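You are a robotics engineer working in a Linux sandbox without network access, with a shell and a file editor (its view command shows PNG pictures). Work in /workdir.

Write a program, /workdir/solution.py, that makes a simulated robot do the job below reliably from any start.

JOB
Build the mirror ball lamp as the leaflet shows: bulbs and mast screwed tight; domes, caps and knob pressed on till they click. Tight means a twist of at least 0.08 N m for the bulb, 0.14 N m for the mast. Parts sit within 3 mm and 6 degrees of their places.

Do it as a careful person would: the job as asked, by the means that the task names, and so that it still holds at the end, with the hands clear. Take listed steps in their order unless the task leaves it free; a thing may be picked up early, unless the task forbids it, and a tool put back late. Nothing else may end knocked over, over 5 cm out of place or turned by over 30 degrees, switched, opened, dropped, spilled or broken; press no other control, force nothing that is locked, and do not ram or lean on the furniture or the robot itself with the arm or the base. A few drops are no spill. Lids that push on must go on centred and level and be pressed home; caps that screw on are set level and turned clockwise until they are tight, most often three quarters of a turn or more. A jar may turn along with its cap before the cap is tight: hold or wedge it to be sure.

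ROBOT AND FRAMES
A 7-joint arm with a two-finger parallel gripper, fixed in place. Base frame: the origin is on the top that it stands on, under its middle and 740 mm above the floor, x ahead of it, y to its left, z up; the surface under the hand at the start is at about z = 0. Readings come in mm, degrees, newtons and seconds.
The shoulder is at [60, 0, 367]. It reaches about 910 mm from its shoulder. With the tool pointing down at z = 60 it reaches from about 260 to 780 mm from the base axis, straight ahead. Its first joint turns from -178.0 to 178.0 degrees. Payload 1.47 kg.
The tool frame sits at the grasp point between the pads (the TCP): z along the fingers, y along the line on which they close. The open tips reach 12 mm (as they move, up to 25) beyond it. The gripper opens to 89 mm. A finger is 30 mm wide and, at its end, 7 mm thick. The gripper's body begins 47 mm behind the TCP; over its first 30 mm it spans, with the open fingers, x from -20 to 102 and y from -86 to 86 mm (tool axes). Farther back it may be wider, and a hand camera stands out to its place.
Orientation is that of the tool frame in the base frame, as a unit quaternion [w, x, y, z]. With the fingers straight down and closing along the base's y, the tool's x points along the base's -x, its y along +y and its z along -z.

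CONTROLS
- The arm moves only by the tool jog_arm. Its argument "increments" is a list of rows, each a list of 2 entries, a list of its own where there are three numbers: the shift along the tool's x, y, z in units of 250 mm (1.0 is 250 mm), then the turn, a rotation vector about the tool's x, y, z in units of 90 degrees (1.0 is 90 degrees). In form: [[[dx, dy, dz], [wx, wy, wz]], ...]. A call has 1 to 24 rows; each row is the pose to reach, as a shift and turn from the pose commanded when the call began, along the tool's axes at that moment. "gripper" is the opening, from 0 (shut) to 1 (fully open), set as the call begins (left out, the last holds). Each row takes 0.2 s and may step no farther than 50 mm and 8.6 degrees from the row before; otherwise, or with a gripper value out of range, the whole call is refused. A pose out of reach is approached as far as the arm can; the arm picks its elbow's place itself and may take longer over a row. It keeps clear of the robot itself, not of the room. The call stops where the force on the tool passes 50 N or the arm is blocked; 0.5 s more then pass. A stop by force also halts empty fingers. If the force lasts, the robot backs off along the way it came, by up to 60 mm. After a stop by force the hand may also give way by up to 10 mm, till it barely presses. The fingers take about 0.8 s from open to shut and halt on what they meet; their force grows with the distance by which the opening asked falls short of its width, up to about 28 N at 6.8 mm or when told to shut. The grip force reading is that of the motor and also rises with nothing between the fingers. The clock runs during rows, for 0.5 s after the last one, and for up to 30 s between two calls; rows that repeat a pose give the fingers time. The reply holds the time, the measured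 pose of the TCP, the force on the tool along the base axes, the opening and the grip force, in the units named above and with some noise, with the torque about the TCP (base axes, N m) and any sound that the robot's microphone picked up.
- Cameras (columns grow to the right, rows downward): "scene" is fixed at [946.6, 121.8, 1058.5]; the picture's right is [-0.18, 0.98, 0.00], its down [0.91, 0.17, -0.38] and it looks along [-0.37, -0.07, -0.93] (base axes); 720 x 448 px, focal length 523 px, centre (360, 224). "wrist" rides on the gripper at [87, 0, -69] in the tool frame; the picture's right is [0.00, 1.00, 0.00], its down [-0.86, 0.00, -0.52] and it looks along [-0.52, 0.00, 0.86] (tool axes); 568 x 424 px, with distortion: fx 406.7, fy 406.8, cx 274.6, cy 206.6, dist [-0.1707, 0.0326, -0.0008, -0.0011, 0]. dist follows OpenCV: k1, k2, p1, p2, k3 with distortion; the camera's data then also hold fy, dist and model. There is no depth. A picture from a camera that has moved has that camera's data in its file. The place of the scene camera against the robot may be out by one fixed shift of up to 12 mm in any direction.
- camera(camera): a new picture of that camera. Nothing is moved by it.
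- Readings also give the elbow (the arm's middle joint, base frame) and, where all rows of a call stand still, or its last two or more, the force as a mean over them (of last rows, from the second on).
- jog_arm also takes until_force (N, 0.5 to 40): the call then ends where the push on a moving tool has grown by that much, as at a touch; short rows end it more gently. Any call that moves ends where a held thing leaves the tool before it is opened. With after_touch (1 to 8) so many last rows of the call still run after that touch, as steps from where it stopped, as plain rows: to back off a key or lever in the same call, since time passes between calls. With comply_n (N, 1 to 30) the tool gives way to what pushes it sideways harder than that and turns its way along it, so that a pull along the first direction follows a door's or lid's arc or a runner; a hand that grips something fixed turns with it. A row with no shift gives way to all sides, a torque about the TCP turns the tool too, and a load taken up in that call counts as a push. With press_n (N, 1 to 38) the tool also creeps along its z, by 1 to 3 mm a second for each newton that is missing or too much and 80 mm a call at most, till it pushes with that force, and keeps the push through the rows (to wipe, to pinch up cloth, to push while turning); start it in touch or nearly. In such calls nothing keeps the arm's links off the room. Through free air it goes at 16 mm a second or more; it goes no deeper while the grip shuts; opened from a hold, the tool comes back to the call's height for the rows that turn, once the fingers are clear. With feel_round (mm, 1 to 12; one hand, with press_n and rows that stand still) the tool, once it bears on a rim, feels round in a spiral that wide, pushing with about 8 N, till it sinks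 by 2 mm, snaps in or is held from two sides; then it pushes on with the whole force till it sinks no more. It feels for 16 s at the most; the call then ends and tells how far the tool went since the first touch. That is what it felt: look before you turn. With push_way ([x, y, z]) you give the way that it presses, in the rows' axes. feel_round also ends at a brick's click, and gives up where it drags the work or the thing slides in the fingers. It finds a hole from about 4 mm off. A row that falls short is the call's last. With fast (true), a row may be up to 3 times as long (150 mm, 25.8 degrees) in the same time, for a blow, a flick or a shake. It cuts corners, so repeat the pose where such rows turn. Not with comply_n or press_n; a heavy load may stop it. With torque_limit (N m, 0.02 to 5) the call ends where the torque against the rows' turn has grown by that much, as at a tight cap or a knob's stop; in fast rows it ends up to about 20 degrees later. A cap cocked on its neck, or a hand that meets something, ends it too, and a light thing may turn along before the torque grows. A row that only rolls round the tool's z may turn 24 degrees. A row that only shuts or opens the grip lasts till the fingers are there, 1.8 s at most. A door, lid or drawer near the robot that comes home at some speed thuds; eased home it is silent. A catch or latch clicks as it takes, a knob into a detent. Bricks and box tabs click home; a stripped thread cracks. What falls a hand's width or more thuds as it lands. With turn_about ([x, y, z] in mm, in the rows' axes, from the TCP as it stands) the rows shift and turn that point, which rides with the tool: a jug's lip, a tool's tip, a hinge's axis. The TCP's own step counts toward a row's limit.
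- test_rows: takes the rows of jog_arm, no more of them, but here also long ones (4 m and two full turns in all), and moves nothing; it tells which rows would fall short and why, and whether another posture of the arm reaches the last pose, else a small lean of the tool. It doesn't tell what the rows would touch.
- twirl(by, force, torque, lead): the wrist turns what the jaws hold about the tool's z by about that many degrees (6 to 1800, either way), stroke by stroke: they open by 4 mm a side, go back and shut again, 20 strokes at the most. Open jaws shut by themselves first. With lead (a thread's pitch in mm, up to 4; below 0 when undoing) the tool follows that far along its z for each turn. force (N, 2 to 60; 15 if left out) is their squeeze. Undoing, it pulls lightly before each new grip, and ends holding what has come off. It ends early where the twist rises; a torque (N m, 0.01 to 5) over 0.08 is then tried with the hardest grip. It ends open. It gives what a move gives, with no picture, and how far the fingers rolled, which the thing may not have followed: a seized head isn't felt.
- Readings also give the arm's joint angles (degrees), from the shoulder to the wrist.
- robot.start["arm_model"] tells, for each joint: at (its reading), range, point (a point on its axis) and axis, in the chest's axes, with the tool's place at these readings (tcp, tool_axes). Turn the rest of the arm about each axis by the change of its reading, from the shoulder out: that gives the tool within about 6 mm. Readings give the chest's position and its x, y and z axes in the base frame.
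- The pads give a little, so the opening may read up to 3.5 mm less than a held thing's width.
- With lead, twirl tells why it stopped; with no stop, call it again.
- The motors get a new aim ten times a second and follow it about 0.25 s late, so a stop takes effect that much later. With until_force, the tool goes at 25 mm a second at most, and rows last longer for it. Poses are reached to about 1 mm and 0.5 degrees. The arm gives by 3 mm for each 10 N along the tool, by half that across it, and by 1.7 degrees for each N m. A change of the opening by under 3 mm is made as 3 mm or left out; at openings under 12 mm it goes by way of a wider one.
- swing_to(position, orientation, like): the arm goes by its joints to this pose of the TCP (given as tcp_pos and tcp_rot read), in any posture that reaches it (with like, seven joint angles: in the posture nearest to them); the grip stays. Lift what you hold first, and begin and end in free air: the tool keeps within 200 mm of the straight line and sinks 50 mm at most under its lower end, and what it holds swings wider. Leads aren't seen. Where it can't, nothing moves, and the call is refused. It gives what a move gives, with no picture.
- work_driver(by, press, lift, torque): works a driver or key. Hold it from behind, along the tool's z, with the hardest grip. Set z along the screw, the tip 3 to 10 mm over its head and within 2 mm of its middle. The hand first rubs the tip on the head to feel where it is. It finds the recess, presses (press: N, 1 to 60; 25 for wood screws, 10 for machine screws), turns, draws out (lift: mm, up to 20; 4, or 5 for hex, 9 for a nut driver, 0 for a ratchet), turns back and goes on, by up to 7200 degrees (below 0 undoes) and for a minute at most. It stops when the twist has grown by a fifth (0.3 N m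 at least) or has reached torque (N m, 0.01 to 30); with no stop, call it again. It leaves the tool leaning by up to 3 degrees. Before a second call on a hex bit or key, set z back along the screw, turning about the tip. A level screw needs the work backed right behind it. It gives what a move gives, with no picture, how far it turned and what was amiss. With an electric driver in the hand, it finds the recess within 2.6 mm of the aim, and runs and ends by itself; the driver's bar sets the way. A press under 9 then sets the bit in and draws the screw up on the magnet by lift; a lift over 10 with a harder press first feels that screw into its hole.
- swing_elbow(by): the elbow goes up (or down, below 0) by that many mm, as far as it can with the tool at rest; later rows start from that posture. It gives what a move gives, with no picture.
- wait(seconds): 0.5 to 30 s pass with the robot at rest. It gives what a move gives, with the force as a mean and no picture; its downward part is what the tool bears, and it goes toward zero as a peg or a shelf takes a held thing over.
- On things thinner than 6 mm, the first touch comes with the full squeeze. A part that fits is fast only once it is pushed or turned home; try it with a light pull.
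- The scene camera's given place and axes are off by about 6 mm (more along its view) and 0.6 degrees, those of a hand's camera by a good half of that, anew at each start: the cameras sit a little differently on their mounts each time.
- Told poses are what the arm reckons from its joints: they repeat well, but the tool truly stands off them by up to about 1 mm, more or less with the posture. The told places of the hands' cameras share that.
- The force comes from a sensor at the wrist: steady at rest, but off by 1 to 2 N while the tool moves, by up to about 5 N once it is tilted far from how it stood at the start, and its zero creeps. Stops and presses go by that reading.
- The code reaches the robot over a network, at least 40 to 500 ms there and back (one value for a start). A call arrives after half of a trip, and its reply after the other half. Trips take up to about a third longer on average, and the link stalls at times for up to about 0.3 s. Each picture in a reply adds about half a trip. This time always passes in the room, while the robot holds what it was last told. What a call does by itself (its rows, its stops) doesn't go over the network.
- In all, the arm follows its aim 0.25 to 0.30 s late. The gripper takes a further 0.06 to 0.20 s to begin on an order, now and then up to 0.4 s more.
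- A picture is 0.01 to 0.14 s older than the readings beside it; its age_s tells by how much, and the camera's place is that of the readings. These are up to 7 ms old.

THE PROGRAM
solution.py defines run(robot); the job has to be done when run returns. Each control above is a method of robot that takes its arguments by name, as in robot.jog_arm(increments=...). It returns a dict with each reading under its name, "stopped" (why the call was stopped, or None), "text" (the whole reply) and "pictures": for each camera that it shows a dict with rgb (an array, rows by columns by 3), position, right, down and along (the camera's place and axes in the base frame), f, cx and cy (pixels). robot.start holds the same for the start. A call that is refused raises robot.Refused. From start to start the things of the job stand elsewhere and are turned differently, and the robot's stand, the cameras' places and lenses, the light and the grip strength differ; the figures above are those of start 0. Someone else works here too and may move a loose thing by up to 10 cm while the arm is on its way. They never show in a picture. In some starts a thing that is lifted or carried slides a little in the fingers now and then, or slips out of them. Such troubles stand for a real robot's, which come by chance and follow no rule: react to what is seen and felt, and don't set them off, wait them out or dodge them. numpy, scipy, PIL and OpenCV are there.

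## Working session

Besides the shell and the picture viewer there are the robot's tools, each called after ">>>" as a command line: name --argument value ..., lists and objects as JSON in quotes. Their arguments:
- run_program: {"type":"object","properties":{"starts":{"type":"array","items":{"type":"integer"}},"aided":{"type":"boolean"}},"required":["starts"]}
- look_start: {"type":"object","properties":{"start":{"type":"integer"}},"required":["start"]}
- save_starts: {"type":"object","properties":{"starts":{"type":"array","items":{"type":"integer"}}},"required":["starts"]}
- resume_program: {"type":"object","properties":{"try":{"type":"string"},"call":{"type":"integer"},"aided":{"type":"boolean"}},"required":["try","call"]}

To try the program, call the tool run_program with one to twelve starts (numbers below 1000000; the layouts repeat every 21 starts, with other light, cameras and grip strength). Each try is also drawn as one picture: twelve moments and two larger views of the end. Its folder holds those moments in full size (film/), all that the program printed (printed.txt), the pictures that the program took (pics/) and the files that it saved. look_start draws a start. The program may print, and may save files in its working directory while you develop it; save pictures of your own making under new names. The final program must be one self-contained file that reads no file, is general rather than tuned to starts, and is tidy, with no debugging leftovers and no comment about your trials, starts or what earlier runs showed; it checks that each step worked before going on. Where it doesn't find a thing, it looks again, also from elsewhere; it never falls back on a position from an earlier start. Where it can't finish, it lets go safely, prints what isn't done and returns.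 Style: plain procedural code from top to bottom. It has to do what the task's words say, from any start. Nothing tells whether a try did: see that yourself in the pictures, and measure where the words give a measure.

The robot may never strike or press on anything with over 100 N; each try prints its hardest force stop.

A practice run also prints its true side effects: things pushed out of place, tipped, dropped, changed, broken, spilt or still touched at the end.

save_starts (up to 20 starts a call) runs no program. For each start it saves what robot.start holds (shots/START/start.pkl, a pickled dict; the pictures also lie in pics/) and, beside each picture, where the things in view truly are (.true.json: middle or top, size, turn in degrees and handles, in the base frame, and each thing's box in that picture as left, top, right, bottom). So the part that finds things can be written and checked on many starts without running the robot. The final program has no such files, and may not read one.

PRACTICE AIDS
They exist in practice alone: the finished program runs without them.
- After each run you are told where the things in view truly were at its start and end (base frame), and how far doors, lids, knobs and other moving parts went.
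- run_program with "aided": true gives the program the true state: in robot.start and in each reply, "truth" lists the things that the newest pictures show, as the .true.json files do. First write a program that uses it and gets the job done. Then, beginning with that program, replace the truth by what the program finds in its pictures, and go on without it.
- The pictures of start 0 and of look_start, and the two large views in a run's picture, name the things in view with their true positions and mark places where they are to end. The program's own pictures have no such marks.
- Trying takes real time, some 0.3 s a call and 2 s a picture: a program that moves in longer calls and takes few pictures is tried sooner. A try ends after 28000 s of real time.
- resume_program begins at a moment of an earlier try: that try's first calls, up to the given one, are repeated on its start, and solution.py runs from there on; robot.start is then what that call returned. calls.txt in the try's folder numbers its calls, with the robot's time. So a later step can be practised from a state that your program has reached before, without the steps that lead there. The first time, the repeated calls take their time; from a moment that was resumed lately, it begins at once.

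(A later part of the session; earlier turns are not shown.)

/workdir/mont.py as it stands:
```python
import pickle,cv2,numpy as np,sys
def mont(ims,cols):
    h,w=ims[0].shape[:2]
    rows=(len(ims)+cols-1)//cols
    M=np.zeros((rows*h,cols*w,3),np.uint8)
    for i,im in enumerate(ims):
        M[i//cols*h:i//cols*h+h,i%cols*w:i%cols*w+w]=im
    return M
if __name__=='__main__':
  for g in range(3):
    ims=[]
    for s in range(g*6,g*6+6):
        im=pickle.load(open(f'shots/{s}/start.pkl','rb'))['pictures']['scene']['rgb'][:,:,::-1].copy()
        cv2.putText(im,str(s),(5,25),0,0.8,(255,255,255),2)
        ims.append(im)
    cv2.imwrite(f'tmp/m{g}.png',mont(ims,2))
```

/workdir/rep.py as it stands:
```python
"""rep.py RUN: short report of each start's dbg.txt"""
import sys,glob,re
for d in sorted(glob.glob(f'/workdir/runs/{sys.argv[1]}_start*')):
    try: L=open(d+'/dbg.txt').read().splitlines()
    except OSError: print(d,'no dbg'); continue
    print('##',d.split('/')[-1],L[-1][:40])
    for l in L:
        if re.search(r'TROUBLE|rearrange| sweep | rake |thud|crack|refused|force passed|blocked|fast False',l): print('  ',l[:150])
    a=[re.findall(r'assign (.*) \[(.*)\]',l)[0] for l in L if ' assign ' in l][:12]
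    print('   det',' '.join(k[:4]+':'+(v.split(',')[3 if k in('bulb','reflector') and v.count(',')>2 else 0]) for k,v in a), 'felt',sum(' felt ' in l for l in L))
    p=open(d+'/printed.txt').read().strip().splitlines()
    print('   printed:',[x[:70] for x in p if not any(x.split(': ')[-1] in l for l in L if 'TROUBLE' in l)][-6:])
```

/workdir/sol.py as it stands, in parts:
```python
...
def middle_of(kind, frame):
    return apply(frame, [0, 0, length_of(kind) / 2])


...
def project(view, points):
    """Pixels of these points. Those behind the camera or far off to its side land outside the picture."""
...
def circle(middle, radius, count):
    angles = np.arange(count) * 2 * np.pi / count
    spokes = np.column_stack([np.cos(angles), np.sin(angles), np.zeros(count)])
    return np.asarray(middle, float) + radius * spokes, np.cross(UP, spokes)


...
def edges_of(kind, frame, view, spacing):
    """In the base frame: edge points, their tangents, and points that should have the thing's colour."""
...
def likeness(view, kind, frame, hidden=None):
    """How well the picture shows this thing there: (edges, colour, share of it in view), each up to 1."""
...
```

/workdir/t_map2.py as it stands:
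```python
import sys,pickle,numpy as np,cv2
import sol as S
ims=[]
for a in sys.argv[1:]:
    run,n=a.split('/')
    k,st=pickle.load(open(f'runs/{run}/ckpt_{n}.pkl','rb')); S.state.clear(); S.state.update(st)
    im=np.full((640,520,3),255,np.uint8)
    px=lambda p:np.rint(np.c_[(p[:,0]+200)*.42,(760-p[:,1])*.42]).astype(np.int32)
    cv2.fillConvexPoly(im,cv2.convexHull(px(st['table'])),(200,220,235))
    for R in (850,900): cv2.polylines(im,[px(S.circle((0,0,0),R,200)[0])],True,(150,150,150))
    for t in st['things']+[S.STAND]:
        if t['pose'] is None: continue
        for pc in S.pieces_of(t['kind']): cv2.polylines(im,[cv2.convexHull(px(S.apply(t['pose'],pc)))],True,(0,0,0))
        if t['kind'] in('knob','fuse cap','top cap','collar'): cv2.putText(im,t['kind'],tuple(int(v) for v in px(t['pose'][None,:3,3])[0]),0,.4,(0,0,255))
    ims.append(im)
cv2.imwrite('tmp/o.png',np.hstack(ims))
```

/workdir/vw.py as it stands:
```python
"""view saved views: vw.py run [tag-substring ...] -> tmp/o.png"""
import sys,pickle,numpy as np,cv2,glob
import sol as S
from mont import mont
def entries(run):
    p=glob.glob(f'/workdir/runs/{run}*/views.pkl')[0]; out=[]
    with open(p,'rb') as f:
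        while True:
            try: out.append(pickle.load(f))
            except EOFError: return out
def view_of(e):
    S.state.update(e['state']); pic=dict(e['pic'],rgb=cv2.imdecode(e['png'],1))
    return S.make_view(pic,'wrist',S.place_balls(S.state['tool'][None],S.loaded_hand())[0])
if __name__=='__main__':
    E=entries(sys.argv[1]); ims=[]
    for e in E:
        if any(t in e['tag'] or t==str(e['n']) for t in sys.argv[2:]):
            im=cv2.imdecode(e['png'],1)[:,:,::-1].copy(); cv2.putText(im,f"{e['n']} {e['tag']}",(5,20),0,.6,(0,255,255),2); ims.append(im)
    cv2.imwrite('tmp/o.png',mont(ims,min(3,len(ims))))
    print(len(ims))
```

>>> run_program --starts '[63,65,69,71,72,73]'

```text
start 63: the program ran to its end; ended at 1255 s after 501 calls; force stops 0; side effects: none; picture: runs/026_start63/film.png
truly, at the start (base frame, mm): lamp base middle [518.0, 152.0, 33.0], turned 48.0 degrees; reflector middle [420.0, -124.0, 8.0], turned 40.0 degrees; reflector middle [485.0, -183.0, 8.0], turned -52.0 degrees; reflector middle [348.0, 199.0, 8.0], turned 41.0 degrees; reflector middle [338.0, -225.0, 8.0], turned -22.0 degrees; fuse middle [679.0, 96.0, 21.0], turned 45.0 degrees; collar middle [701.0, 190.0, 7.0], turned 160.0 degrees; mirror ball middle [683.0, 315.0, 45.0], turned 44.0 degrees; bulb middle [605.0, -78.0, 13.0], turned 2.0 degrees; red dome middle [425.0, 295.0, 25.0], turned 68.0 degrees; bulb middle [292.0, -31.0, 13.0], turned 145.0 degrees; yellow dome middle [548.0, 495.0, 25.0], turned -127.0 degrees; bulb middle [700.0, 18.0, 13.0], turned -50.0 degrees; green dome middle [385.0, -2.0, 25.0], turned -13.0 degrees; bulb middle [559.0, -121.0, 13.0], turned -57.0 degrees; blue dome middle [264.0, -165.0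, 25.0], turned 68.0 degrees
truly, at the end (base frame, mm): lamp base middle [517.0, 153.0, 33.0], turned 49.0 degrees; reflector middle [605.0, 170.0, 56.0], turned 43.0 degrees; reflector middle [512.0, 65.0, 56.0], turned -3.0 degrees; reflector middle [522.0, 242.0, 56.0], turned 14.0 degrees; collar middle [701.0, 190.0, 7.0], turned 160.0 degrees; mirror ball middle [683.0, 315.0, 45.0], turned 44.0 degrees; bulb middle [522.0, 242.0, 77.0], turned 136.0 degrees; red dome middle [425.0, 295.0, 25.0], turned 68.0 degrees; bulb middle [513.0, 65.0, 77.0], turned 93.0 degrees; yellow dome middle [548.0, 495.0, 25.0], turned -127.0 degrees; bulb middle [605.0, 170.0, 77.0], turned 123.0 degrees; green dome middle [385.0, -2.0, 25.0], turned -13.0 degrees; blue dome middle [430.0, 137.0, 78.0], turned -86.0 degrees; fuse cap middle [466.0, 198.0, 62.0], turned 102.0 degrees; speed knob middle [569.0, 109.0, 53.0], turned -46.0 degrees; mast middle [517.0, 153.0, 128.0], turned 143.0 degrees
bulb: the bulb is not where it was
blue dome: the blue dome lies otherwise than it seemed
blue dome: the blue dome lies otherwise than it seemed
green dome: the green dome lies otherwise than it seemed
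green dome: there is no free way for the arm
green dome: there is no free way for the arm
green dome: the green dome lies otherwise than it seemed
green dome: the green dome lies otherwise than it seemed
green dome: the green dome lies otherwise than it seemed
green dome: the green dome lies otherwise than it seemed
green dome: the green dome lies otherwise than it seemed
green dome: the green dome lies otherwise than it seemed
green dome: the green dome lies otherwise than it seemed
Not done: green dome, yellow dome, red dome, collar, ball, top cap

start 65: the program ran to its end; ended at 1536 s after 675 calls; force stops 0; side effects: none; picture: runs/026_start65/film.png
truly, at the start (base frame, mm): lamp base middle [479.0, 188.0, 33.0], turned -139.0 degrees; reflector middle [268.0, -84.0, 8.0], turned -116.0 degrees; reflector middle [515.0, 18.0, 8.0], turned 159.0 degrees; reflector middle [245.0, 25.0, 8.0], turned -62.0 degrees; reflector middle [438.0, -238.0, 8.0], turned -11.0 degrees; fuse middle [627.0, 6.0, 21.0], turned 50.0 degrees; collar middle [672.0, 313.0, 7.0], turned 132.0 degrees; mirror ball middle [711.0, 227.0, 45.0], turned 37.0 degrees; bulb middle [454.0, -20.0, 13.0], turned -154.0 degrees; red dome middle [240.0, -215.0, 25.0], turned -72.0 degrees; bulb middle [717.0, 41.0, 13.0], turned -77.0 degrees; yellow dome middle [575.0, 360.0, 25.0], turned -77.0 degrees; bulb middle [595.0, 83.0, 13.0], turned -4.0 degrees; green dome middle [381.0, -98.0, 25.0], turned -11.0 degrees; bulb middle [650.0, 106.0, 13.0], turned 31.0 degrees; blue dome middle [326.0, -12.0, 25.0], turned -7.0 degrees
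truly, at the end (base frame, mm): lamp base middle [479.0, 188.0, 33.0], turned -139.0 degrees; mirror ball middle [479.0, 188.0, 150.0], turned 48.0 degrees; red dome middle [496.0, 275.0, 78.0], turned 101.0 degrees; yellow dome middle [390.0, 184.0, 78.0], turned 70.0 degrees; green dome middle [462.0, 101.0, 78.0], turned -48.0 degrees; blue dome middle [568.0, 192.0, 78.0], turned -63.0 degrees; fuse cap middle [523.0, 136.0, 62.0], turned 153.0 degrees; speed knob middle [435.0, 240.0, 53.0], turned 3.0 degrees; mast middle [479.0, 188.0, 128.0], turned -78.0 degrees; tip cap middle [479.0, 188.0, 205.0], turned 94.0 degrees; leaflet middle [267.0, 339.0, 133.0], turned 54.0 degrees
The lamp is built.

start 69: the program ran to its end; ended at 1421 s after 716 calls; force stops 0; side effects: none; picture: runs/026_start69/film.png
truly, at the start (base frame, mm): lamp base middle [460.0, 177.0, 33.0], turned 45.0 degrees; reflector middle [417.0, -98.0, 8.0], turned 104.0 degrees; reflector middle [474.0, -140.0, 8.0], turned -12.0 degrees; reflector middle [380.0, -193.0, 8.0], turned 22.0 degrees; reflector middle [223.0, -169.0, 8.0], turned -21.0 degrees; fuse middle [651.0, 143.0, 21.0], turned 47.0 degrees; collar middle [639.0, 21.0, 7.0], turned -34.0 degrees; mirror ball middle [533.0, 360.0, 45.0], turned -5.0 degrees; bulb middle [412.0, 25.0, 13.0], turned 59.0 degrees; red dome middle [245.0, 91.0, 25.0], turned 19.0 degrees; bulb middle [315.0, 221.0, 13.0], turned 42.0 degrees; yellow dome middle [787.0, 234.0, 25.0], turned 93.0 degrees; bulb middle [362.0, -54.0, 13.0], turned 157.0 degrees; green dome middle [263.0, -35.0, 38.0], turned 72.0 degrees; bulb middle [338.0, -125.0, 13.0], turned 39.0 degrees; blue dome middle [323.0,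 34.0, 25.0], turned 2.0 degrees
truly, at the end (base frame, mm): lamp base middle [459.0, 176.0, 33.0], turned 45.0 degrees; mirror ball middle [458.0, 176.0, 150.0], turned 11.0 degrees; red dome middle [447.0, 88.0, 78.0], turned -30.0 degrees; yellow dome middle [547.0, 186.0, 78.0], turned -79.0 degrees; green dome middle [470.0, 265.0, 78.0], turned 86.0 degrees; blue dome middle [370.0, 166.0, 78.0], turned 75.0 degrees; fuse cap middle [411.0, 225.0, 62.0], turned -126.0 degrees; speed knob middle [506.0, 128.0, 53.0], turned -48.0 degrees; tip cap middle [459.0, 176.0, 205.0], turned 53.0 degrees; leaflet middle [312.0, 417.0, 133.0], turned 42.0 degrees; bulb rack middle [572.0, 58.0, 9.0], turned 48.0 degrees
yellow dome: the fingers did not close on the yellow dome
The lamp is built.

start 71: the program ran to its end; ended at 1464 s after 652 calls; force stops 0; side effects: none; picture: runs/026_start71/film.png
truly, at the start (base frame, mm): lamp base middle [495.0, 141.0, 33.0], turned 45.0 degrees; reflector middle [447.0, -124.0, 8.0], turned -137.0 degrees; reflector middle [324.0, -95.0, 8.0], turned -48.0 degrees; reflector middle [376.0, -161.0, 8.0], turned -179.0 degrees; reflector middle [299.0, 100.0, 8.0], turned -71.0 degrees; fuse middle [707.0, 114.0, 21.0], turned 42.0 degrees; collar middle [716.0, 368.0, 7.0], turned 24.0 degrees; mirror ball middle [813.0, 333.0, 45.0], turned 69.0 degrees; bulb middle [714.0, 36.0, 13.0], turned -89.0 degrees; red dome middle [350.0, 231.0, 25.0], turned 43.0 degrees; bulb middle [336.0, -230.0, 13.0], turned 113.0 degrees; yellow dome middle [627.0, 459.0, 25.0], turned -180.0 degrees; bulb middle [621.0, -41.0, 13.0], turned 156.0 degrees; green dome middle [245.0, -50.0, 38.0], turned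 29.0 degrees; bulb middle [671.0, 304.0, 13.0], turned 32.0 degrees; blue dome middle [390.0, -46.0, 25.0], turned -63.0 degrees
truly, at the end (base frame, mm): lamp base middle [495.0, 141.0, 33.0], turned 45.0 degrees; mirror ball middle [495.0, 141.0, 150.0], turned 170.0 degrees; red dome middle [484.0, 53.0, 78.0], turned -61.0 degrees; yellow dome middle [583.0, 151.0, 78.0], turned -76.0 degrees; green dome middle [506.0, 229.0, 78.0], turned 103.0 degrees; blue dome middle [407.0, 131.0, 78.0], turned 74.0 degrees; fuse cap middle [447.0, 189.0, 62.0], turned 50.0 degrees; speed knob middle [543.0, 93.0, 53.0], turned -61.0 degrees; tip cap middle [495.0, 141.0, 205.0], turned -87.0 degrees; bulb rack middle [619.0, 35.0, 9.0], turned 42.0 degrees
green dome: a move was stopped: stopped in row 5: the held thing left the tool; the commanded pose is now the measured one
green dome: the green dome slipped out of the fingers
yellow dome: the yellow dome lies otherwise than it seemed
ball: the ball slipped out of the fingers
The lamp is built.

start 72: the program ran to its end; ended at 1511 s after 649 calls; force stops 0; side effects: none; picture: runs/026_start72/film.png
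truly, at the start (base frame, mm): lamp base middle [460.0, 106.0, 33.0], turned 45.0 degrees; reflector middle [442.0, -227.0, 8.0], turned -85.0 degrees; reflector middle [384.0, -278.0, 8.0], turned -62.0 degrees; reflector middle [190.0, -194.0, 8.0], turned 35.0 degrees; reflector middle [245.0, 76.0, 8.0], turned -174.0 degrees; fuse middle [676.0, 121.0, 21.0], turned 49.0 degrees; collar middle [806.0, 205.0, 7.0], turned 67.0 degrees; mirror ball middle [646.0, 443.0, 45.0], turned 43.0 degrees; bulb middle [335.0, -241.0, 13.0], turned 134.0 degrees; red dome middle [286.0, -4.0, 25.0], turned -58.0 degrees; bulb middle [701.0, 18.0, 13.0], turned 111.0 degrees; yellow dome middle [494.0, 302.0, 25.0], turned 178.0 degrees; bulb middle [755.0, 152.0, 13.0], turned 152.0 degrees; green dome middle [258.0, -130.0, 25.0], turned 47.0 degrees; bulb middle [496.0, -174.0, 13.0], turned -21.0 degrees; blue dome middle [407.0, -141.0, 25.0], turned 136.0 degrees
truly, at the end (base frame, mm): lamp base middle [459.0, 106.0, 33.0], turned 45.0 degrees; mirror ball middle [459.0, 107.0, 150.0], turned 69.0 degrees; red dome middle [449.0, 18.0, 78.0], turned -14.0 degrees; yellow dome middle [547.0, 117.0, 78.0], turned -59.0 degrees; green dome middle [469.0, 195.0, 78.0], turned 91.0 degrees; blue dome middle [371.0, 95.0, 78.0], turned 91.0 degrees; fuse cap middle [411.0, 154.0, 62.0], turned 171.0 degrees; speed knob middle [507.0, 58.0, 53.0], turned -136.0 degrees; tip cap middle [459.0, 106.0, 205.0], turned -146.0 degrees; bulb rack middle [599.0, 32.0, 9.0], turned 49.0 degrees
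fuse cap: the fingers did not close on the fuse cap
The lamp is built.

start 73: the program ran to its end; ended at 1375 s after 622 calls; force stops 0; side effects: none; picture: runs/026_start73/film.png
truly, at the start (base frame, mm): lamp base middle [318.0, -389.0, 33.0], turned -45.0 degrees; reflector middle [40.0, -400.0, 8.0], turned 82.0 degrees; reflector middle [110.0, -211.0, 8.0], turned 3.0 degrees; reflector middle [62.0, -281.0, 8.0], turned 119.0 degrees; reflector middle [-2.0, -327.0, 8.0], turned -101.0 degrees; fuse middle [276.0, -594.0, 21.0], turned -45.0 degrees; collar middle [186.0, -598.0, 7.0], turned 44.0 degrees; mirror ball middle [519.0, -438.0, 45.0], turned 151.0 degrees; bulb middle [286.0, -548.0, 13.0], turned 44.0 degrees; red dome middle [283.0, -196.0, 25.0], turned 113.0 degrees; bulb middle [73.0, -470.0, 13.0], turned -150.0 degrees; yellow dome middle [489.0, -556.0, 25.0], turned -141.0 degrees; bulb middle [146.0, -342.0, 13.0], turned -148.0 degrees; green dome middle [-83.0, -262.0, 25.0], turned 93.0 degrees; bulb middle [383.0, -579.0, 13.0], turned 79.0 degrees; blue dome middle [181.0, -126.0, 25.0], turned 93.0 degrees
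truly, at the end (base frame, mm): lamp base middle [318.0, -389.0, 33.0], turned -45.0 degrees; reflector middle [229.0, -378.0, 56.0], turned 98.0 degrees; reflector middle [307.0, -301.0, 56.0], turned 17.0 degrees; reflector middle [406.0, -399.0, 56.0], turned 105.0 degrees; reflector middle [329.0, -477.0, 56.0], turned -101.0 degrees; collar middle [186.0, -598.0, 7.0], turned 44.0 degrees; mirror ball middle [519.0, -438.0, 45.0], turned 151.0 degrees; bulb middle [229.0, -378.0, 77.0], turned 54.0 degrees; red dome middle [283.0, -196.0, 25.0], turned 113.0 degrees; bulb middle [329.0, -477.0, 77.0], turned 19.0 degrees; yellow dome middle [458.0, -503.0, 25.0], turned 30.0 degrees; bulb middle [406.0, -400.0, 77.0], turned 51.0 degrees; green dome middle [-83.0, -262.0, 25.0], turned 93.0 degrees; bulb middle [307.0, -301.0, 77.0], turned -4.0 degrees; blue dome middle [105.0, -271.0, 25.0], turned 151.0 degrees; fuse cap middle [366.0, -341.0, 62.0], turned 150.0 degrees
bulb: the fingers met something on their way to the part
bulb: the fingers met something on their way to the part
bulb: the bulb is not where it was
bulb: the fingers did not close on the bulb
bulb: the fingers did not close on the bulb
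mast: the mast is not where it was
blue dome: the blue dome lies otherwise than it seemed
blue dome: the blue dome lies otherwise than it seemed
blue dome: the blue dome lies otherwise than it seemed
blue dome: a move was stopped: stopped in row 6: the force on the tool changed by as much as was asked; the commanded pose now lies on the row's line, as far along as the tool got
blue dome: the blue dome lies otherwise than it seemed
blue dome: the blue dome lies otherwise than it seemed
blue dome: the blue dome lies otherwise than it seemed
blue dome: the blue dome lies otherwise than it seemed
blue dome: the blue dome lies otherwise than it seemed
blue dome: the blue dome lies otherwise than it seemed
Not done: blue dome, green dome, yellow dome, red dome, collar, ball, top cap
```

```bash
cd /workdir; python3 rep.py 026
```

```text
## 026_start63 499|1251 checkpoint end
   79|161 pull 3.4 [4.2,0.7,-1.7] fast False
   125|232 pull 3.5 [0.0,0.0,-0.3] fast False
   268|550 swing refused 3 [-27.5,49.1,9.7,86.9,21.1,63.3,44.9] [-1.2,52.4,12.9,74.3,33.5,96.1,-137.5] it found no way there; nothing moved
   303|677 TROUBLE the bulb is not where it was
   316|712 swing refused 3 [1.5,52.7,1.1,77.9,-1.1,49.6,-34.0] [-15.4,43.6,6.8,59.8,73.1,93.4,-148.3] it found no way there; nothing moved
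   429|1098 TROUBLE the blue dome lies otherwise than it seemed
   433|1107 TROUBLE the blue dome lies otherwise than it seemed
   469|1168 TROUBLE the green dome lies otherwise than it seemed
   470|1173 TROUBLE there is no free way for the arm
   471|1180 TROUBLE there is no free way for the arm
   475|1192 TROUBLE the green dome lies otherwise than it seemed
   479|1200 TROUBLE the green dome lies otherwise than it seemed
   483|1212 TROUBLE the green dome lies otherwise than it seemed
   487|1222 TROUBLE the green dome lies otherwise than it seemed
   491|1232 TROUBLE the green dome lies otherwise than it seemed
   495|1241 TROUBLE the green dome lies otherwise than it seemed
   499|1251 TROUBLE the green dome lies otherwise than it seemed
   det blue:0.43 gree:0.53 yell:0.56 red :0.63 ball:0.71 fuse:0.81 coll:0.85 top :0.91 mast:0.7 bulb:0.7 refl:0.76 knob:0.83 felt 4
   printed: ['Not done: green dome, yellow dome, red dome, collar, ball, top cap']
## 026_start65 673|1533 checkpoint end
   75|156 pull 3.1 [0.6,1.0,-0.5] fast False
   317|795 swing refused 3 [59.1,33.6,-12.9,84.5,-28.7,82.2,139.9] [20.9,37.9,6.4,87.7,18.0,71.7,-4.4] it found no way there; nothing moved
   348|906 rearrange c10.3/sl-80/tilt24/o9 (10,0,9,np.float64(14.0),0.0)
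   379|980 swing refused 3 [-78.4,23.9,6.8,129.8,21.7,45.1,30.8] [-9.9,37.8,11.9,89.7,38.3,92.4,-147.3] it found no way there; nothing moved
   431|1135 swing refused 3 [-4.2,15.4,0.5,141.4,1.8,52.7,1.8] [-13.9,11.4,17.3,88.6,41.1,80.7,-134.1] it found no way there; nothing moved
   451|1167 pull 3.3 [3.2,0.9,-1.3] fast False
   481|1212 swing refused 3 [-13.9,24.9,-1.6,126.6,-1.6,58.1,-3.3] [-18.4,22.3,12.9,102.0,30.2,90.2,-149.7] it found no way there; nothing moved
   500|1242 pull 3.7 [0.1,-0.1,-0.1] fast False
   542|1317 pull 3.5 [-0.1,-0.1,-0.1] fast False
   583|1386 pull 3.3 [0.6,0.1,-0.1] fast False
   det blue:0.51 gree:0.66 yell:0.74 red :0.81 ball:0.66 fuse:0.87 coll:0.91 top :0.94 mast:0.63 bulb:0.82 refl:0.77 knob:0.8 felt 1
   printed: ['The lamp is built.']
## 026_start69 714|1419 checkpoint end
   89|152 pull 3.5 [4.2,0.2,-1.6] fast False
   316|695 rearrange c5.5/sl90/tilt10/o14 (0,0,14,57.8,0.0)
   344|744 swing refused 3 [-25.4,22.0,1.0,131.3,2.1,47.1,4.5] [-19.1,35.7,11.7,92.0,27.7,98.1,-153.3] it found no way there; nothing moved
   365|832 rearrange c6.8/sl100/tilt11/o14 (0,-5,14,np.float64(14.0),0.0)
   393|880 swing refused 3 [-90.6,27.3,57.9,159.0,9.7,-4.3,103.0] [-10.0,16.7,11.7,91.5,35.3,93.9,-149.7] it found no way there; nothing moved
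   467|1054 pull 3.7 [-0.1,0.0,0.0] fast False
   508|1116 pull 4.4 [0.0,0.0,0.1] fast False
   534|1152 TROUBLE the fingers did not close on the yellow dome
   538|1156 rearrange c4.7/sl120/tilt30/o14 (-10,0,14,np.float64(50.0),0.0)
   585|1234 pull 3.4 [0.1,0.2,-0.1] fast False
   625|1298 pull 3.6 [0.0,-0.1,0.1] fast False
   det blue:0.51 gree:0.49 yell:0.55 red :0.72 ball:0.71 fuse:0.87 coll:0.93 top :0.94 mast:0.64 bulb:0.83 refl:0.69 knob:0.84 felt 0
   printed: ['The lamp is built.']
## 026_start71 650|1461 checkpoint end
   270|602 swing refused 3 [2.8,43.6,4.7,111.7,27.2,-7.9,152.2] [-2.2,43.0,6.1,117.0,-24.3,-62.3,-6.8] it found no way there; nothing moved
   397|1035 pull 3.6 [0.3,0.0,0.0] fast False
   419|1076 TROUBLE a move was stopped: stopped in row 5: the held thing left the tool; the commanded pose is now the measured one
   420|1077 TROUBLE the green dome slipped out of the fingers
   462|1153 TROUBLE the yellow dome lies otherwise than it seemed
   490|1203 pull 3.4 [-0.1,0.4,0.4] fast False
   533|1272 pull 3.5 [-0.3,0.8,0.5] fast False
   591|1361 TROUBLE the ball slipped out of the fingers
   det blue:0.52 gree:0.51 yell:0.55 red :0.61 ball:0.64 fuse:0.84 coll:0.9 top :0.86 mast:0.64 bulb:0.72 refl:0.72 knob:0.91 felt 1
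   printed: ['The lamp is built.']
## 026_start72 647|1508 checkpoint end
   100|190 TROUBLE the fingers did not close on the fuse cap
   385|1056 swing refused 3 [17.4,15.6,3.5,167.4,48.9,-73.5,34.5] [17.4,50.8,3.8,167.2,49.4,-73.6,34.4] it found no way there; nothing moved
   387|1058 swing refused 2 [17.9,32.9,3.1,167.5,48.8,-73.1,34.6] [17.4,50.8,3.8,167.2,49.4,-73.6,34.4] it found no way there; nothing moved
   388|1058 swing refused 1 [17.9,32.9,3.1,167.5,48.8,-73.1,34.6] [17.6,41.8,3.5,167.4,49.1,-73.4,34.5] it found no way there; nothing moved
   390|1060 swing refused 0 [18.0,37.2,2.8,167.6,48.6,-73.1,34.8] [17.6,41.8,3.5,167.4,49.1,-73.4,34.5] it found no way there; nothing moved
   392|1062 swing refused 1 [37.8,42.1,-12.4,169.3,47.2,-64.2,44.6] [17.4,50.8,3.8,167.2,49.4,-73.6,34.4] it found no way there; nothing moved
   393|1062 swing refused 0 [37.8,42.1,-12.4,169.3,47.2,-64.2,44.6] [27.6,46.4,-4.3,168.3,48.3,-68.9,39.5] it found no way there; nothing moved
   395|1065 swing refused 0 [88.6,70.3,-52.4,175.9,4.1,-41.7,102.7] [17.4,50.8,3.8,167.2,49.4,-73.6,34.4] it found no way there; nothing moved
   423|1115 pull 3.6 [0.0,-0.1,-0.6] fast False
   433|1137 pull 3.4 [0.0,0.2,-0.6] fast False
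   470|1205 pull 3.6 [0.5,0.0,-0.1] fast False
   510|1279 pull 3.5 [0.0,0.1,-0.3] fast False
   551|1349 pull 3.7 [0.3,0.1,0.1] fast False
   det blue:0.39 gree:0.54 yell:0.53 red :0.5 ball:0.52 fuse:0.86 coll:0.88 top :0.92 mast:0.6 bulb:0.79 refl:0.7 knob:0.88 felt 1
   printed: ['The lamp is built.']
## 026_start73 620|1372 checkpoint end
   85|143 pull 3.2 [1.4,-3.1,-0.7] fast False
   129|209 pull 3.5 [0.0,0.0,0.0] fast False
   239|373 swing refused 3 [-75.2,46.6,13.1,97.9,10.8,21.5,128.6] [-108.2,32.9,11.6,127.1,-73.3,-65.5,-27.8] it found no way there; nothing moved
   293|515 pull 3.4 [0.0,0.0,0.2] fast False
   317|634 TROUBLE the fingers met something on their way to the part
   327|656 TROUBLE the fingers met something on their way to the part
   343|682 swing refused 3 [-129.7,27.3,32.8,134.8,33.9,19.4,106.8] [-98.0,41.4,17.7,84.5,46.1,82.5,-138.0] it found no way there; nothing moved
   363|772 rearrange c15.3/sl70/tilt19/o14 (-30,2.5,14,np.float64(25.6),0.0)
   367|792 TROUBLE the bulb is not where it was
   371|797 rearrange c14.8/sl70/tilt19/o14 (-30,2.5,14,np.float64(25.6),0.0)
   381|829 TROUBLE the fingers did not close on the bulb
   386|835 rearrange c18.3/sl70/tilt19/o14 (-30,2.5,14,np.float64(25.6),0.0)
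   399|871 TROUBLE the fingers did not close on the bulb
   404|878 rearrange c6.2/sl90/tilt1/o14 (-8,0,14,57.8,0.0)
   457|1026 TROUBLE the mast is not where it was
   462|1034 rearrange c4.8/sl110/tilt19/o14 (0,0,14,np.float64(14.0),0.0)
   539|1217 rearrange c6.9/sl130/tilt40/o14 (10,-2.5,14,np.float64(50.0),0.0)
   563|1266 TROUBLE the blue dome lies otherwise than it seemed
   567|1273 TROUBLE the blue dome lies otherwise than it seemed
   571|1282 TROUBLE the blue dome lies otherwise than it seemed
   588|1312 TROUBLE a move was stopped: stopped in row 6: the force on the tool changed by as much as was asked; the commanded pose now lies on the row's
   600|1333 TROUBLE the blue dome lies otherwise than it seemed
   604|1341 TROUBLE the blue dome lies otherwise than it seemed
   608|1348 TROUBLE the blue dome lies otherwise than it seemed
   612|1357 TROUBLE the blue dome lies otherwise than it seemed
   616|1364 TROUBLE the blue dome lies otherwise than it seemed
   620|1372 TROUBLE the blue dome lies otherwise than it seemed
   det blue:0.56 gree:0.5 yell:0.4 red :0.55 ball:0.67 fuse:0.77 coll:0.71 top :0.85 mast:0.61 bulb:0.73 refl:0.76 knob:0.77 felt 2
   printed: ['blue dome: a move was stopped: stopped in row 6: the force on the tool', 'Not done: blue dome, green dome, yellow dome, red dome, collar, ball, ']
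```

```bash
cd /workdir; grep -A200 "before 12" runs/026_start63/dbg.txt | grep "refit\|=====" | cut -c1-140 | head -24; echo; grep -A200 "before 12" runs/026_start73/dbg.txt | grep -v checkp | cut -c1-140 | head -28
```

```text
425|1088 ===== blue dome c7.2/sl60/tilt30/o18 310.0
429|1098 refit blue dome [-0.9,-9.1,0.1] turn 179.9 score 0.47 of 0.43 err -
429|1098 ===== blue dome c5.5/sl60/tilt30/o18 314.1
433|1107 refit blue dome [1.6,6.3,-0.1] turn 179.0 score 0.46 of 0.43 err -
433|1107 ===== blue dome c7.0/sl-30/tilt60/o18 312.1
437|1117 refit blue dome [0.6,3.9,0.1] turn 0.72 score 0.65 of 0.43 err -
465|1161 ===== green dome c5.6/sl60/tilt30/o18 386.3
469|1168 refit green dome [-9.0,4.3,0.1] turn 179.8 score 0.54 of 0.53 err -
469|1168 ===== green dome c8.4/sl-30/tilt60/o18 377.3
470|1173 ===== green dome c10.1/sl-30/tilt61/o18 377.3
471|1180 ===== green dome c10.3/sl60/tilt33/o18 377.3
475|1192 refit green dome [9.0,-0.4,-0.2] turn 178.7 score 0.79 of 0.53 err -
475|1192 ===== green dome c5.8/sl60/tilt30/o18 386.4
479|1200 refit green dome [-9.6,0.9,0.2] turn 179.6 score 0.54 of 0.53 err -
479|1200 ===== green dome c10.5/sl60/tilt33/o18 376.8
483|1212 refit green dome [10.0,-1.1,-0.3] turn 179.4 score 0.8 of 0.53 err -
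483|1212 ===== green dome c5.8/sl60/tilt30/o18 386.8
487|1222 refit green dome [-10.0,1.1,0.3] turn 179.5 score 0.56 of 0.53 err -
487|1222 ===== green dome c10.5/sl60/tilt33/o18 376.8
491|1232 refit green dome [9.7,-1.1,-0.3] turn 179.5 score 0.79 of 0.53 err -
491|1232 ===== green dome c5.8/sl60/tilt30/o18 386.5
495|1241 refit green dome [-9.6,1.3,0.3] turn 179.4 score 0.55 of 0.53 err -
495|1241 ===== green dome c10.5/sl60/tilt33/o18 376.9
499|1251 refit green dome [9.3,-1.3,-0.2] turn 179.3 score 0.77 of 0.53 err -

539|1217 ===== blue dome c16.7/sl70/tilt36/o18 221.4
539|1217 rearrange c6.9/sl130/tilt40/o14 (10,-2.5,14,np.float64(50.0),0.0)
543|1233 refit blue dome [-1.1,-1.2,0.0] turn 3.4 score 0.7 of 0.56 err -
550|1243 grip blue dome 49.6 expected 50.0 F [-0.3,0.2,0.9]
551|1244 carry 1.9
554|1247 held blue dome foot [-0.08,0.04,-0.03] turn 0.33 [0.81,0.76,0.68,0.7,0.73,0.6,0.52,0.43] err -
557|1254    . z 34.2 F [-0.2,0.0,0.7] T [0.0,0.02,0.06] w 49.6 {'stopped': 'row 15: touch'}
557|1254 put blue dome [0.22,-0.16,-0.05] [-0.3,0.1,0.5]
559|1257 ===== blue dome c7.0/sl60/tilt30/o18 297.5
563|1266 refit blue dome [-5.7,-2.0,-0.0] turn 179.1 score 0.51 of 0.56 err -
563|1266 TROUBLE the blue dome lies otherwise than it seemed
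563|1266 ===== blue dome c5.6/sl60/tilt30/o18 297.6
567|1273 refit blue dome [11.0,6.2,0.0] turn 179.4 score 0.56 of 0.56 err -
567|1273 TROUBLE the blue dome lies otherwise than it seemed
567|1273 ===== blue dome c7.0/sl60/tilt30/o18 295.5
571|1282 refit blue dome [-9.4,-5.4,0.2] turn 179.7 score 0.51 of 0.56 err -
571|1282 TROUBLE the blue dome lies otherwise than it seemed
571|1282 ===== blue dome c5.6/sl60/tilt30/o18 297.4
575|1289 refit blue dome [0.32,-0.26,-0.17] turn 0.37 score 0.56 of 0.56 err -
582|1299 grip blue dome 49.6 expected 50.0 F [0.0,0.3,0.6]
583|1301 carry 3.7
587|1309 lamp [0.16,-0.25,-0.07] edges 0.88 share 0.14 1
587|1309 held blue dome foot [0.33,-0.59,0.05] turn 1.3 [0.84,0.73,0.72,0.78,0.58,0.72,0.51,0.46] err -
588|1312    . z 165.5 F [-0.5,1.3,1.7] T [-0.13,-0.13,0.07] w 49.6 {'stopped': 'row 6: touch'}
588|1312 TROUBLE a move was stopped: stopped in row 6: the force on the tool changed by as much as was asked; the commanded pose now lies on
588|1312 carry 1.5
592|1319 held blue dome foot [-0.18,0.15,0.75] turn 0.79 [0.89,0.77,0.55,0.47,0.43,0.7,0.25,0.49] err -
595|1326    . z 36.0 F [-0.4,0.3,1.8] T [0.03,-0.05,0.06] w 49.6 {'stopped': 'row 15: touch'}
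```

```bash
cd /workdir; cat > t_dome.py <<'EOF'
import sys
from vw import *
ims=[]
for a in sys.argv[1:]:
    run,n,kind,ref=a.split('/')
    E=entries(run); e=[e for e in E if e['n']==int(n)][0]; v=view_of(e)
    st=[x for x in E if x['n']==int(ref)][0]['state']
    t=min([t for t in st['things'] if t['kind']==kind and t['seat'] is None and t['pose'] is not None],key=lambda t:np.linalg.norm(t['pose'][:3,3]-e['tool'][:3,3])); F=t['pose']
    im=cv2.imdecode(e['png'],1)[:,:,::-1].copy(); im=(255*(im/255)**.6).astype(np.uint8)
    print(a,np.round(S.likeness(v,kind,F,v['hidden']),2),F[:3,2].round(2),S.middle_of(kind,F).round(1))
    for p in S.project(v,S.edges_of(kind,F,v,1.5)[0])[::2]: cv2.circle(im,(int(p[0]+.5),int(p[1]+.5)),1,(255,255,255),-1)
    c=S.project(v,S.middle_of(kind,F)).astype(int)+160; ims.append(np.pad(im,((160,160),(160,160),(0,0)))[c[1]-160:c[1]+160,c[0]-160:c[0]+160])
cv2.imwrite('tmp/o.png',mont(ims,4))
EOF
python3 t_dome.py "026_start63/479/green dome/479" "026_start63/475/green dome/479" "026_start63/429/blue dome/429" "026_start63/433/blue dome/429" "026_start73/563/blue dome/563" "026_start73/567/blue dome/563" "026_start73/543/blue dome/543" "026_start63/437/blue dome/437"
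```

```text
026_start63/479/green dome/479 [0.32 0.87 1.  ] [ 0.97 -0.23 -0.  ] [ 3.864e+02 -3.000e-01  2.490e+01]
026_start63/475/green dome/479 [0.79 0.91 1.  ] [ 0.97 -0.23 -0.  ] [ 3.864e+02 -3.000e-01  2.490e+01]
026_start63/429/blue dome/429 [0.31 0.69 1.  ] [ 0.35  0.94 -0.  ] [ 263.2 -163.7   25. ]
026_start63/433/blue dome/429 [0.47 0.46 1.  ] [ 0.35  0.94 -0.  ] [ 263.2 -163.7   25. ]
026_start73/563/blue dome/563 [0.3  0.74 1.  ] [0.87 0.5  0.  ] [ 100.2 -280.2   25. ]
026_start73/567/blue dome/563 [0.33 0.54 1.  ] [0.87 0.5  0.  ] [ 100.2 -280.2   25. ]
026_start73/543/blue dome/543 [0.36 0.96 1.  ] [0.02 1.   0.  ] [ 181.9 -126.3   25. ]
026_start63/437/blue dome/437 [0.35 0.85 1.  ] [ 0.36  0.93 -0.  ] [ 263.9 -166.5   25. ]
```

View /workdir/tmp/o.png

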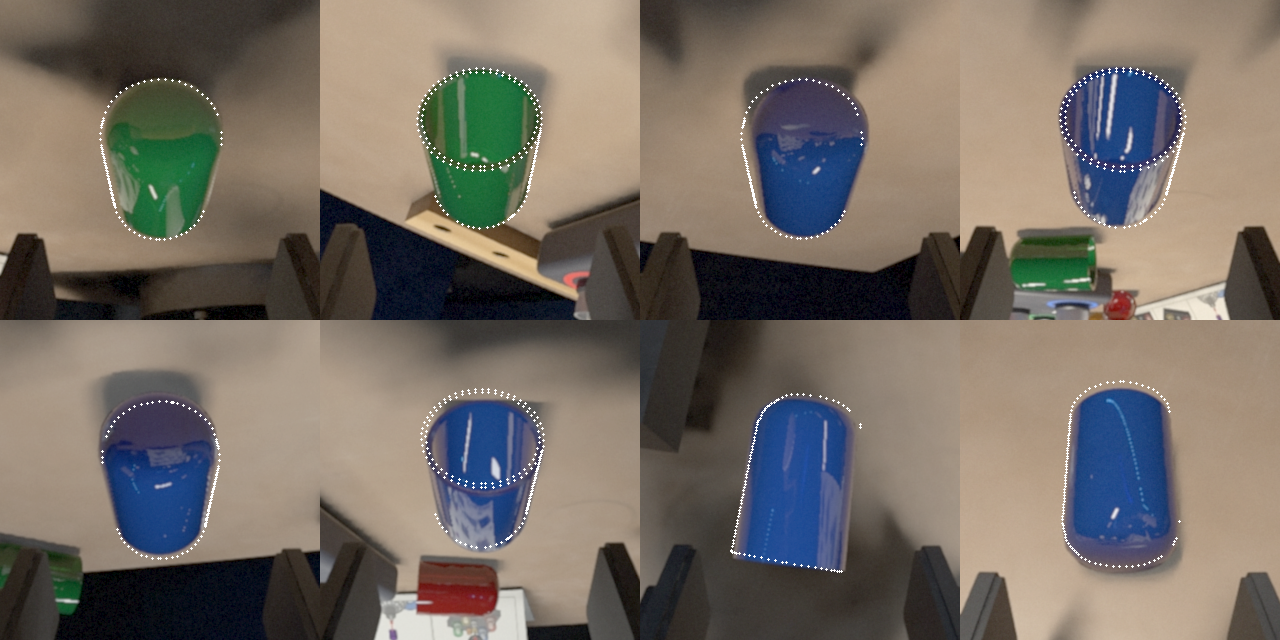

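```bash
cd /workdir; awk -F'|' '$1>=311 && $1<=408' runs/026_start73/dbg.txt | grep -v checkp | cut -c1-150; python3 vw.py 026_start73 314 324 375 393 408 587
```

```text
313|626 refit bulb [0.35,0.6,-0.19] turn 1.0 score 0.86 of 0.73 err -
316|632    . z 35.0 F [-0.2,0.9,0.5] T [-0.11,-0.05,-0.03] w 32.5 {'stopped': 'row 7: touch'}
317|634 TROUBLE the fingers met something on their way to the part
321|638 assign bulb [0.84,0.33]
321|638 ===== bulb c9.4/sl80/tilt10/o7 618.8
324|649 refit bulb [0.15,-0.42,-0.7] turn 0.22 score 0.89 of 0.84 err -
326|654    . z 35.1 F [-0.2,0.5,0.2] T [-0.07,-0.02,0.0] w 32.5 {'stopped': 'row 6: touch'}
327|656 TROUBLE the fingers met something on their way to the part
331|660 assign bulb [0.86,0.33]
331|660 ===== bulb c11.6/sl70/tilt25/o7 618.8
334|672 refit bulb [-0.47,0.66,-0.4] turn 0.42 score 0.84 of 0.86 err -
341|681 grip bulb 25.6 expected 25.6 F [-0.3,0.6,0.2]
342|682 carry 3.8
343|682 swing refused 3 [-129.7,27.3,32.8,134.8,33.9,19.4,106.8] [-98.0,41.4,17.7,84.5,46.1,82.5,-138.0] it found no way there; nothing moved
347|690 lamp [-0.04,0.41,-0.15] edges 0.91 share 0.29 1
347|690 held bulb foot [-0.07,0.65,0.19] turn 0.16 [0.72,0.61,0.63,0.64,0.62,0.6,0.45,0.48] err -
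350|697    . z 102.9 F [-0.7,0.2,0.8] T [0.04,-0.04,0.16] w 25.6 {'stopped': 'row 12: touch'}
350|697 down [69.1,-54.2,54.8] [-0.1,0.6,0.3]
356|704 lamp [-0.21,-0.51,-0.06] edges 0.96 share 0.28 1
356|704 seated bulb [0.16,-0.06,-0.01] [0.59,0.97,1.0] err -
361|771    . z 100.4 F [-0.3,0.5,0.0] T [-0.08,-0.02,0.0] w 38.0 {'stopped': 'the twist at the wrist rose to the torque asked for','fingers rolled': 8
361|771 twirled 7.8
363|772 lamp [0.35,0.03,0.08] edges 0.9 share 0.45 1
363|772 seated bulb [0.02,-0.39,0.18] [0.77,0.69,1.0] err -
363|772 ===== bulb NONE 618.8
363|772 rearrange c15.3/sl70/tilt19/o14 (-30,2.5,14,np.float64(25.6),0.0)
367|792 refit bulb [-1.4,0.5,0.4] turn 2.8 score 0.66 of 0.87 err -
367|792 TROUBLE the bulb is not where it was
371|797 assign bulb [0.82,0.33]
371|797 ===== bulb NONE 619.5
371|797 rearrange c14.8/sl70/tilt19/o14 (-30,2.5,14,np.float64(25.6),0.0)
375|819 refit bulb [-0.8,1.5,0.1] turn 2.2 score 0.66 of 0.82 err -
379|826 grip bulb 31.2 expected 25.6 F [-0.9,0.1,2.1]
381|829 TROUBLE the fingers did not close on the bulb
386|835 assign bulb [0.81,0.34]
386|835 ===== bulb NONE 619.7
386|835 rearrange c18.3/sl70/tilt19/o14 (-30,2.5,14,np.float64(25.6),0.0)
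390|858 refit bulb [-0.35,0.96,0.17] turn 2.2 score 0.64 of 0.81 err -
397|868 grip bulb 31.5 expected 25.6 F [-0.9,-0.4,2.2]
399|871 TROUBLE the fingers did not close on the bulb
404|878 assign bulb [0.75,0.33]
404|878 ===== bulb NONE 618.9
404|878 rearrange c6.2/sl90/tilt1/o14 (-8,0,14,57.8,0.0)
407|888 refit bulb [1.1,0.8,-0.2] turn 1.2 score 0.9 of 0.75 err -
3
```

View /workdir/tmp/o.png

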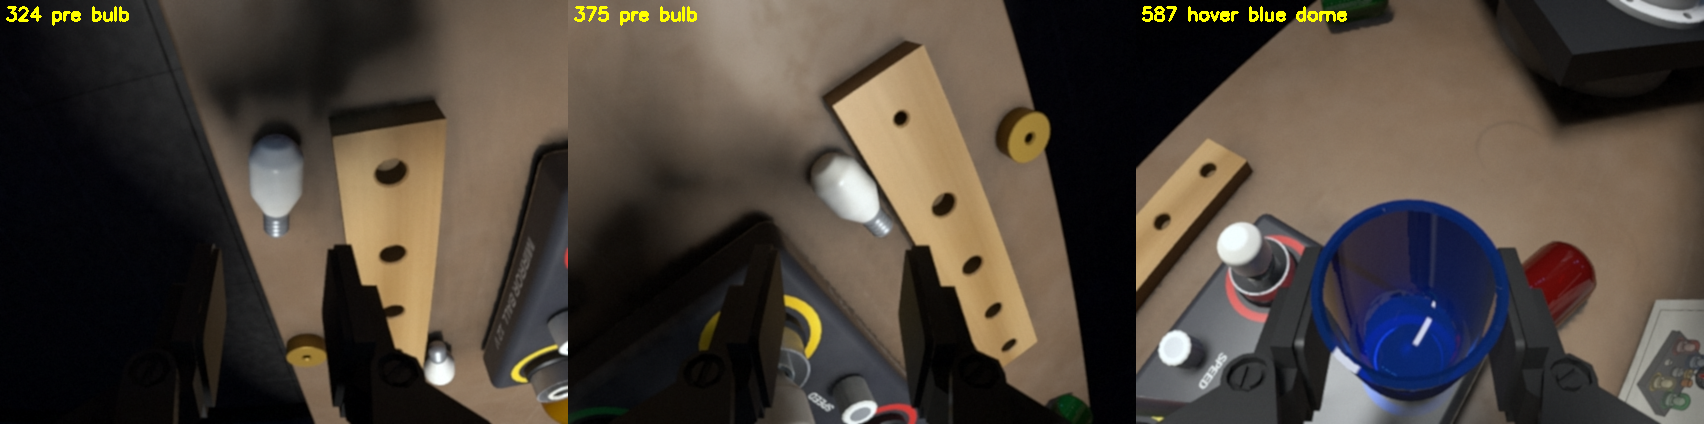

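```bash
cd /workdir; awk -F'|' '$1>=382 && $1<=408' runs/026_start72/dbg.txt | grep -v "checkp\|refused" | cut -c1-170; echo; awk -F'|' '($1>=411 && $1<=428) || ($1>=580 && $1<=606)' runs/026_start71/dbg.txt | grep -v "checkp\|refused" | cut -c1-150; python3 t_map2.py 026_start72/$(grep "before 12" runs/026_start72/dbg.txt | cut -d'|' -f1)
```

```text
397|1067 refit blue dome [2.2,1.7,-0.1] turn 0.73 score 0.71 of 0.39 err -
401|1075    . z 33.9 F [0.4,-0.8,0.0] T [0.07,0.04,0.04] w 68.5 {'the upper arm leant on something,up to 18 N': ''}
402|1076    . z 33.9 F [0.5,-0.8,-0.1] T [0.07,0.04,0.04] w 68.5 {'the upper arm leant on something,up to 18 N': ''}
403|1078    . z 33.2 F [0.9,-0.8,-0.1] T [0.06,0.06,0.01] w 50.5 {'the upper arm leant on something,up to 26 N': ''}
403|1078 grip blue dome 50.5 expected 50.0 F [0.9,-0.8,-0.1]
404|1080    . z 93.4 F [0.7,-1.0,-0.2] T [0.1,0.07,0.03] w 50.5 {'the upper arm leant on something,up to 20 N': ''}
404|1080 carry 2.9

414|1065 refit green dome [0.6,1.1,0.0] turn 0.04 score 0.68 of 0.51 err -
418|1074 grip green dome 50.5 expected 50.0 F [1.0,0.3,0.4]
419|1076    . z 112.6 F [0.9,0.2,-0.1] T [-0.05,0.1,0.05] w 33.5 {'stopped': 'row 5: the held thing left the tool'}
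419|1076 TROUBLE a move was stopped: stopped in row 5: the held thing left the tool; the commanded pose is now the measured one
419|1076 carry 1.1
420|1077    . z 112.6 F [0.8,0.2,-0.1] T [-0.04,0.09,0.05] w 0.0 {'stopped': 'the held thing left the tool'}
420|1077 TROUBLE the green dome slipped out of the fingers
424|1084 assign green dome [0.45]
424|1084 ===== green dome c4.0/sl-30/tilt30/o18 250.4
427|1096 refit green dome [1.4,0.6,0.0] turn 0.05 score 0.7 of 0.45 err -
581|1343 lamp [-0.18,-0.08,0.23] edges 0.96 share 0.22 1
581|1343 seated collar [0.09,0.0,0.1] [0.98,1.0,0.47] err -
581|1343 ===== ball c4.4/sl30/tilt30/o18 878.5
585|1350 refit ball [0.21,-0.45,0.0] turn 0.16 score 0.64 of 0.64 err -
590|1360 grip ball 20.1 expected 20.0 F [0.2,-0.2,-0.7]
591|1361    . z 158.9 F [-0.3,-0.2,-0.8] T [0.04,-0.12,-0.01] w 0.0 {'stopped': 'row 5: the held thing left the tool'}
591|1361 TROUBLE the ball slipped out of the fingers
595|1366 assign ball [0.64]
595|1366 ===== ball c4.5/sl30/tilt30/o18 879.8
598|1375 refit ball [0.56,-0.5,0.0] turn 0.13 score 0.63 of 0.64 err -
602|1383 grip ball 19.5 expected 20.0 F [-0.2,0.3,-0.6]
603|1385 carry 2.1
606|1391 lamp [0.03,0.08,0.09] edges 0.81 share 0.06 1
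606|1391 held ball foot [-0.91,-0.2,0.05] turn 0.59 [0.68,0.59,0.56,0.53,0.54,0.37,0.31,0.12] err -
```

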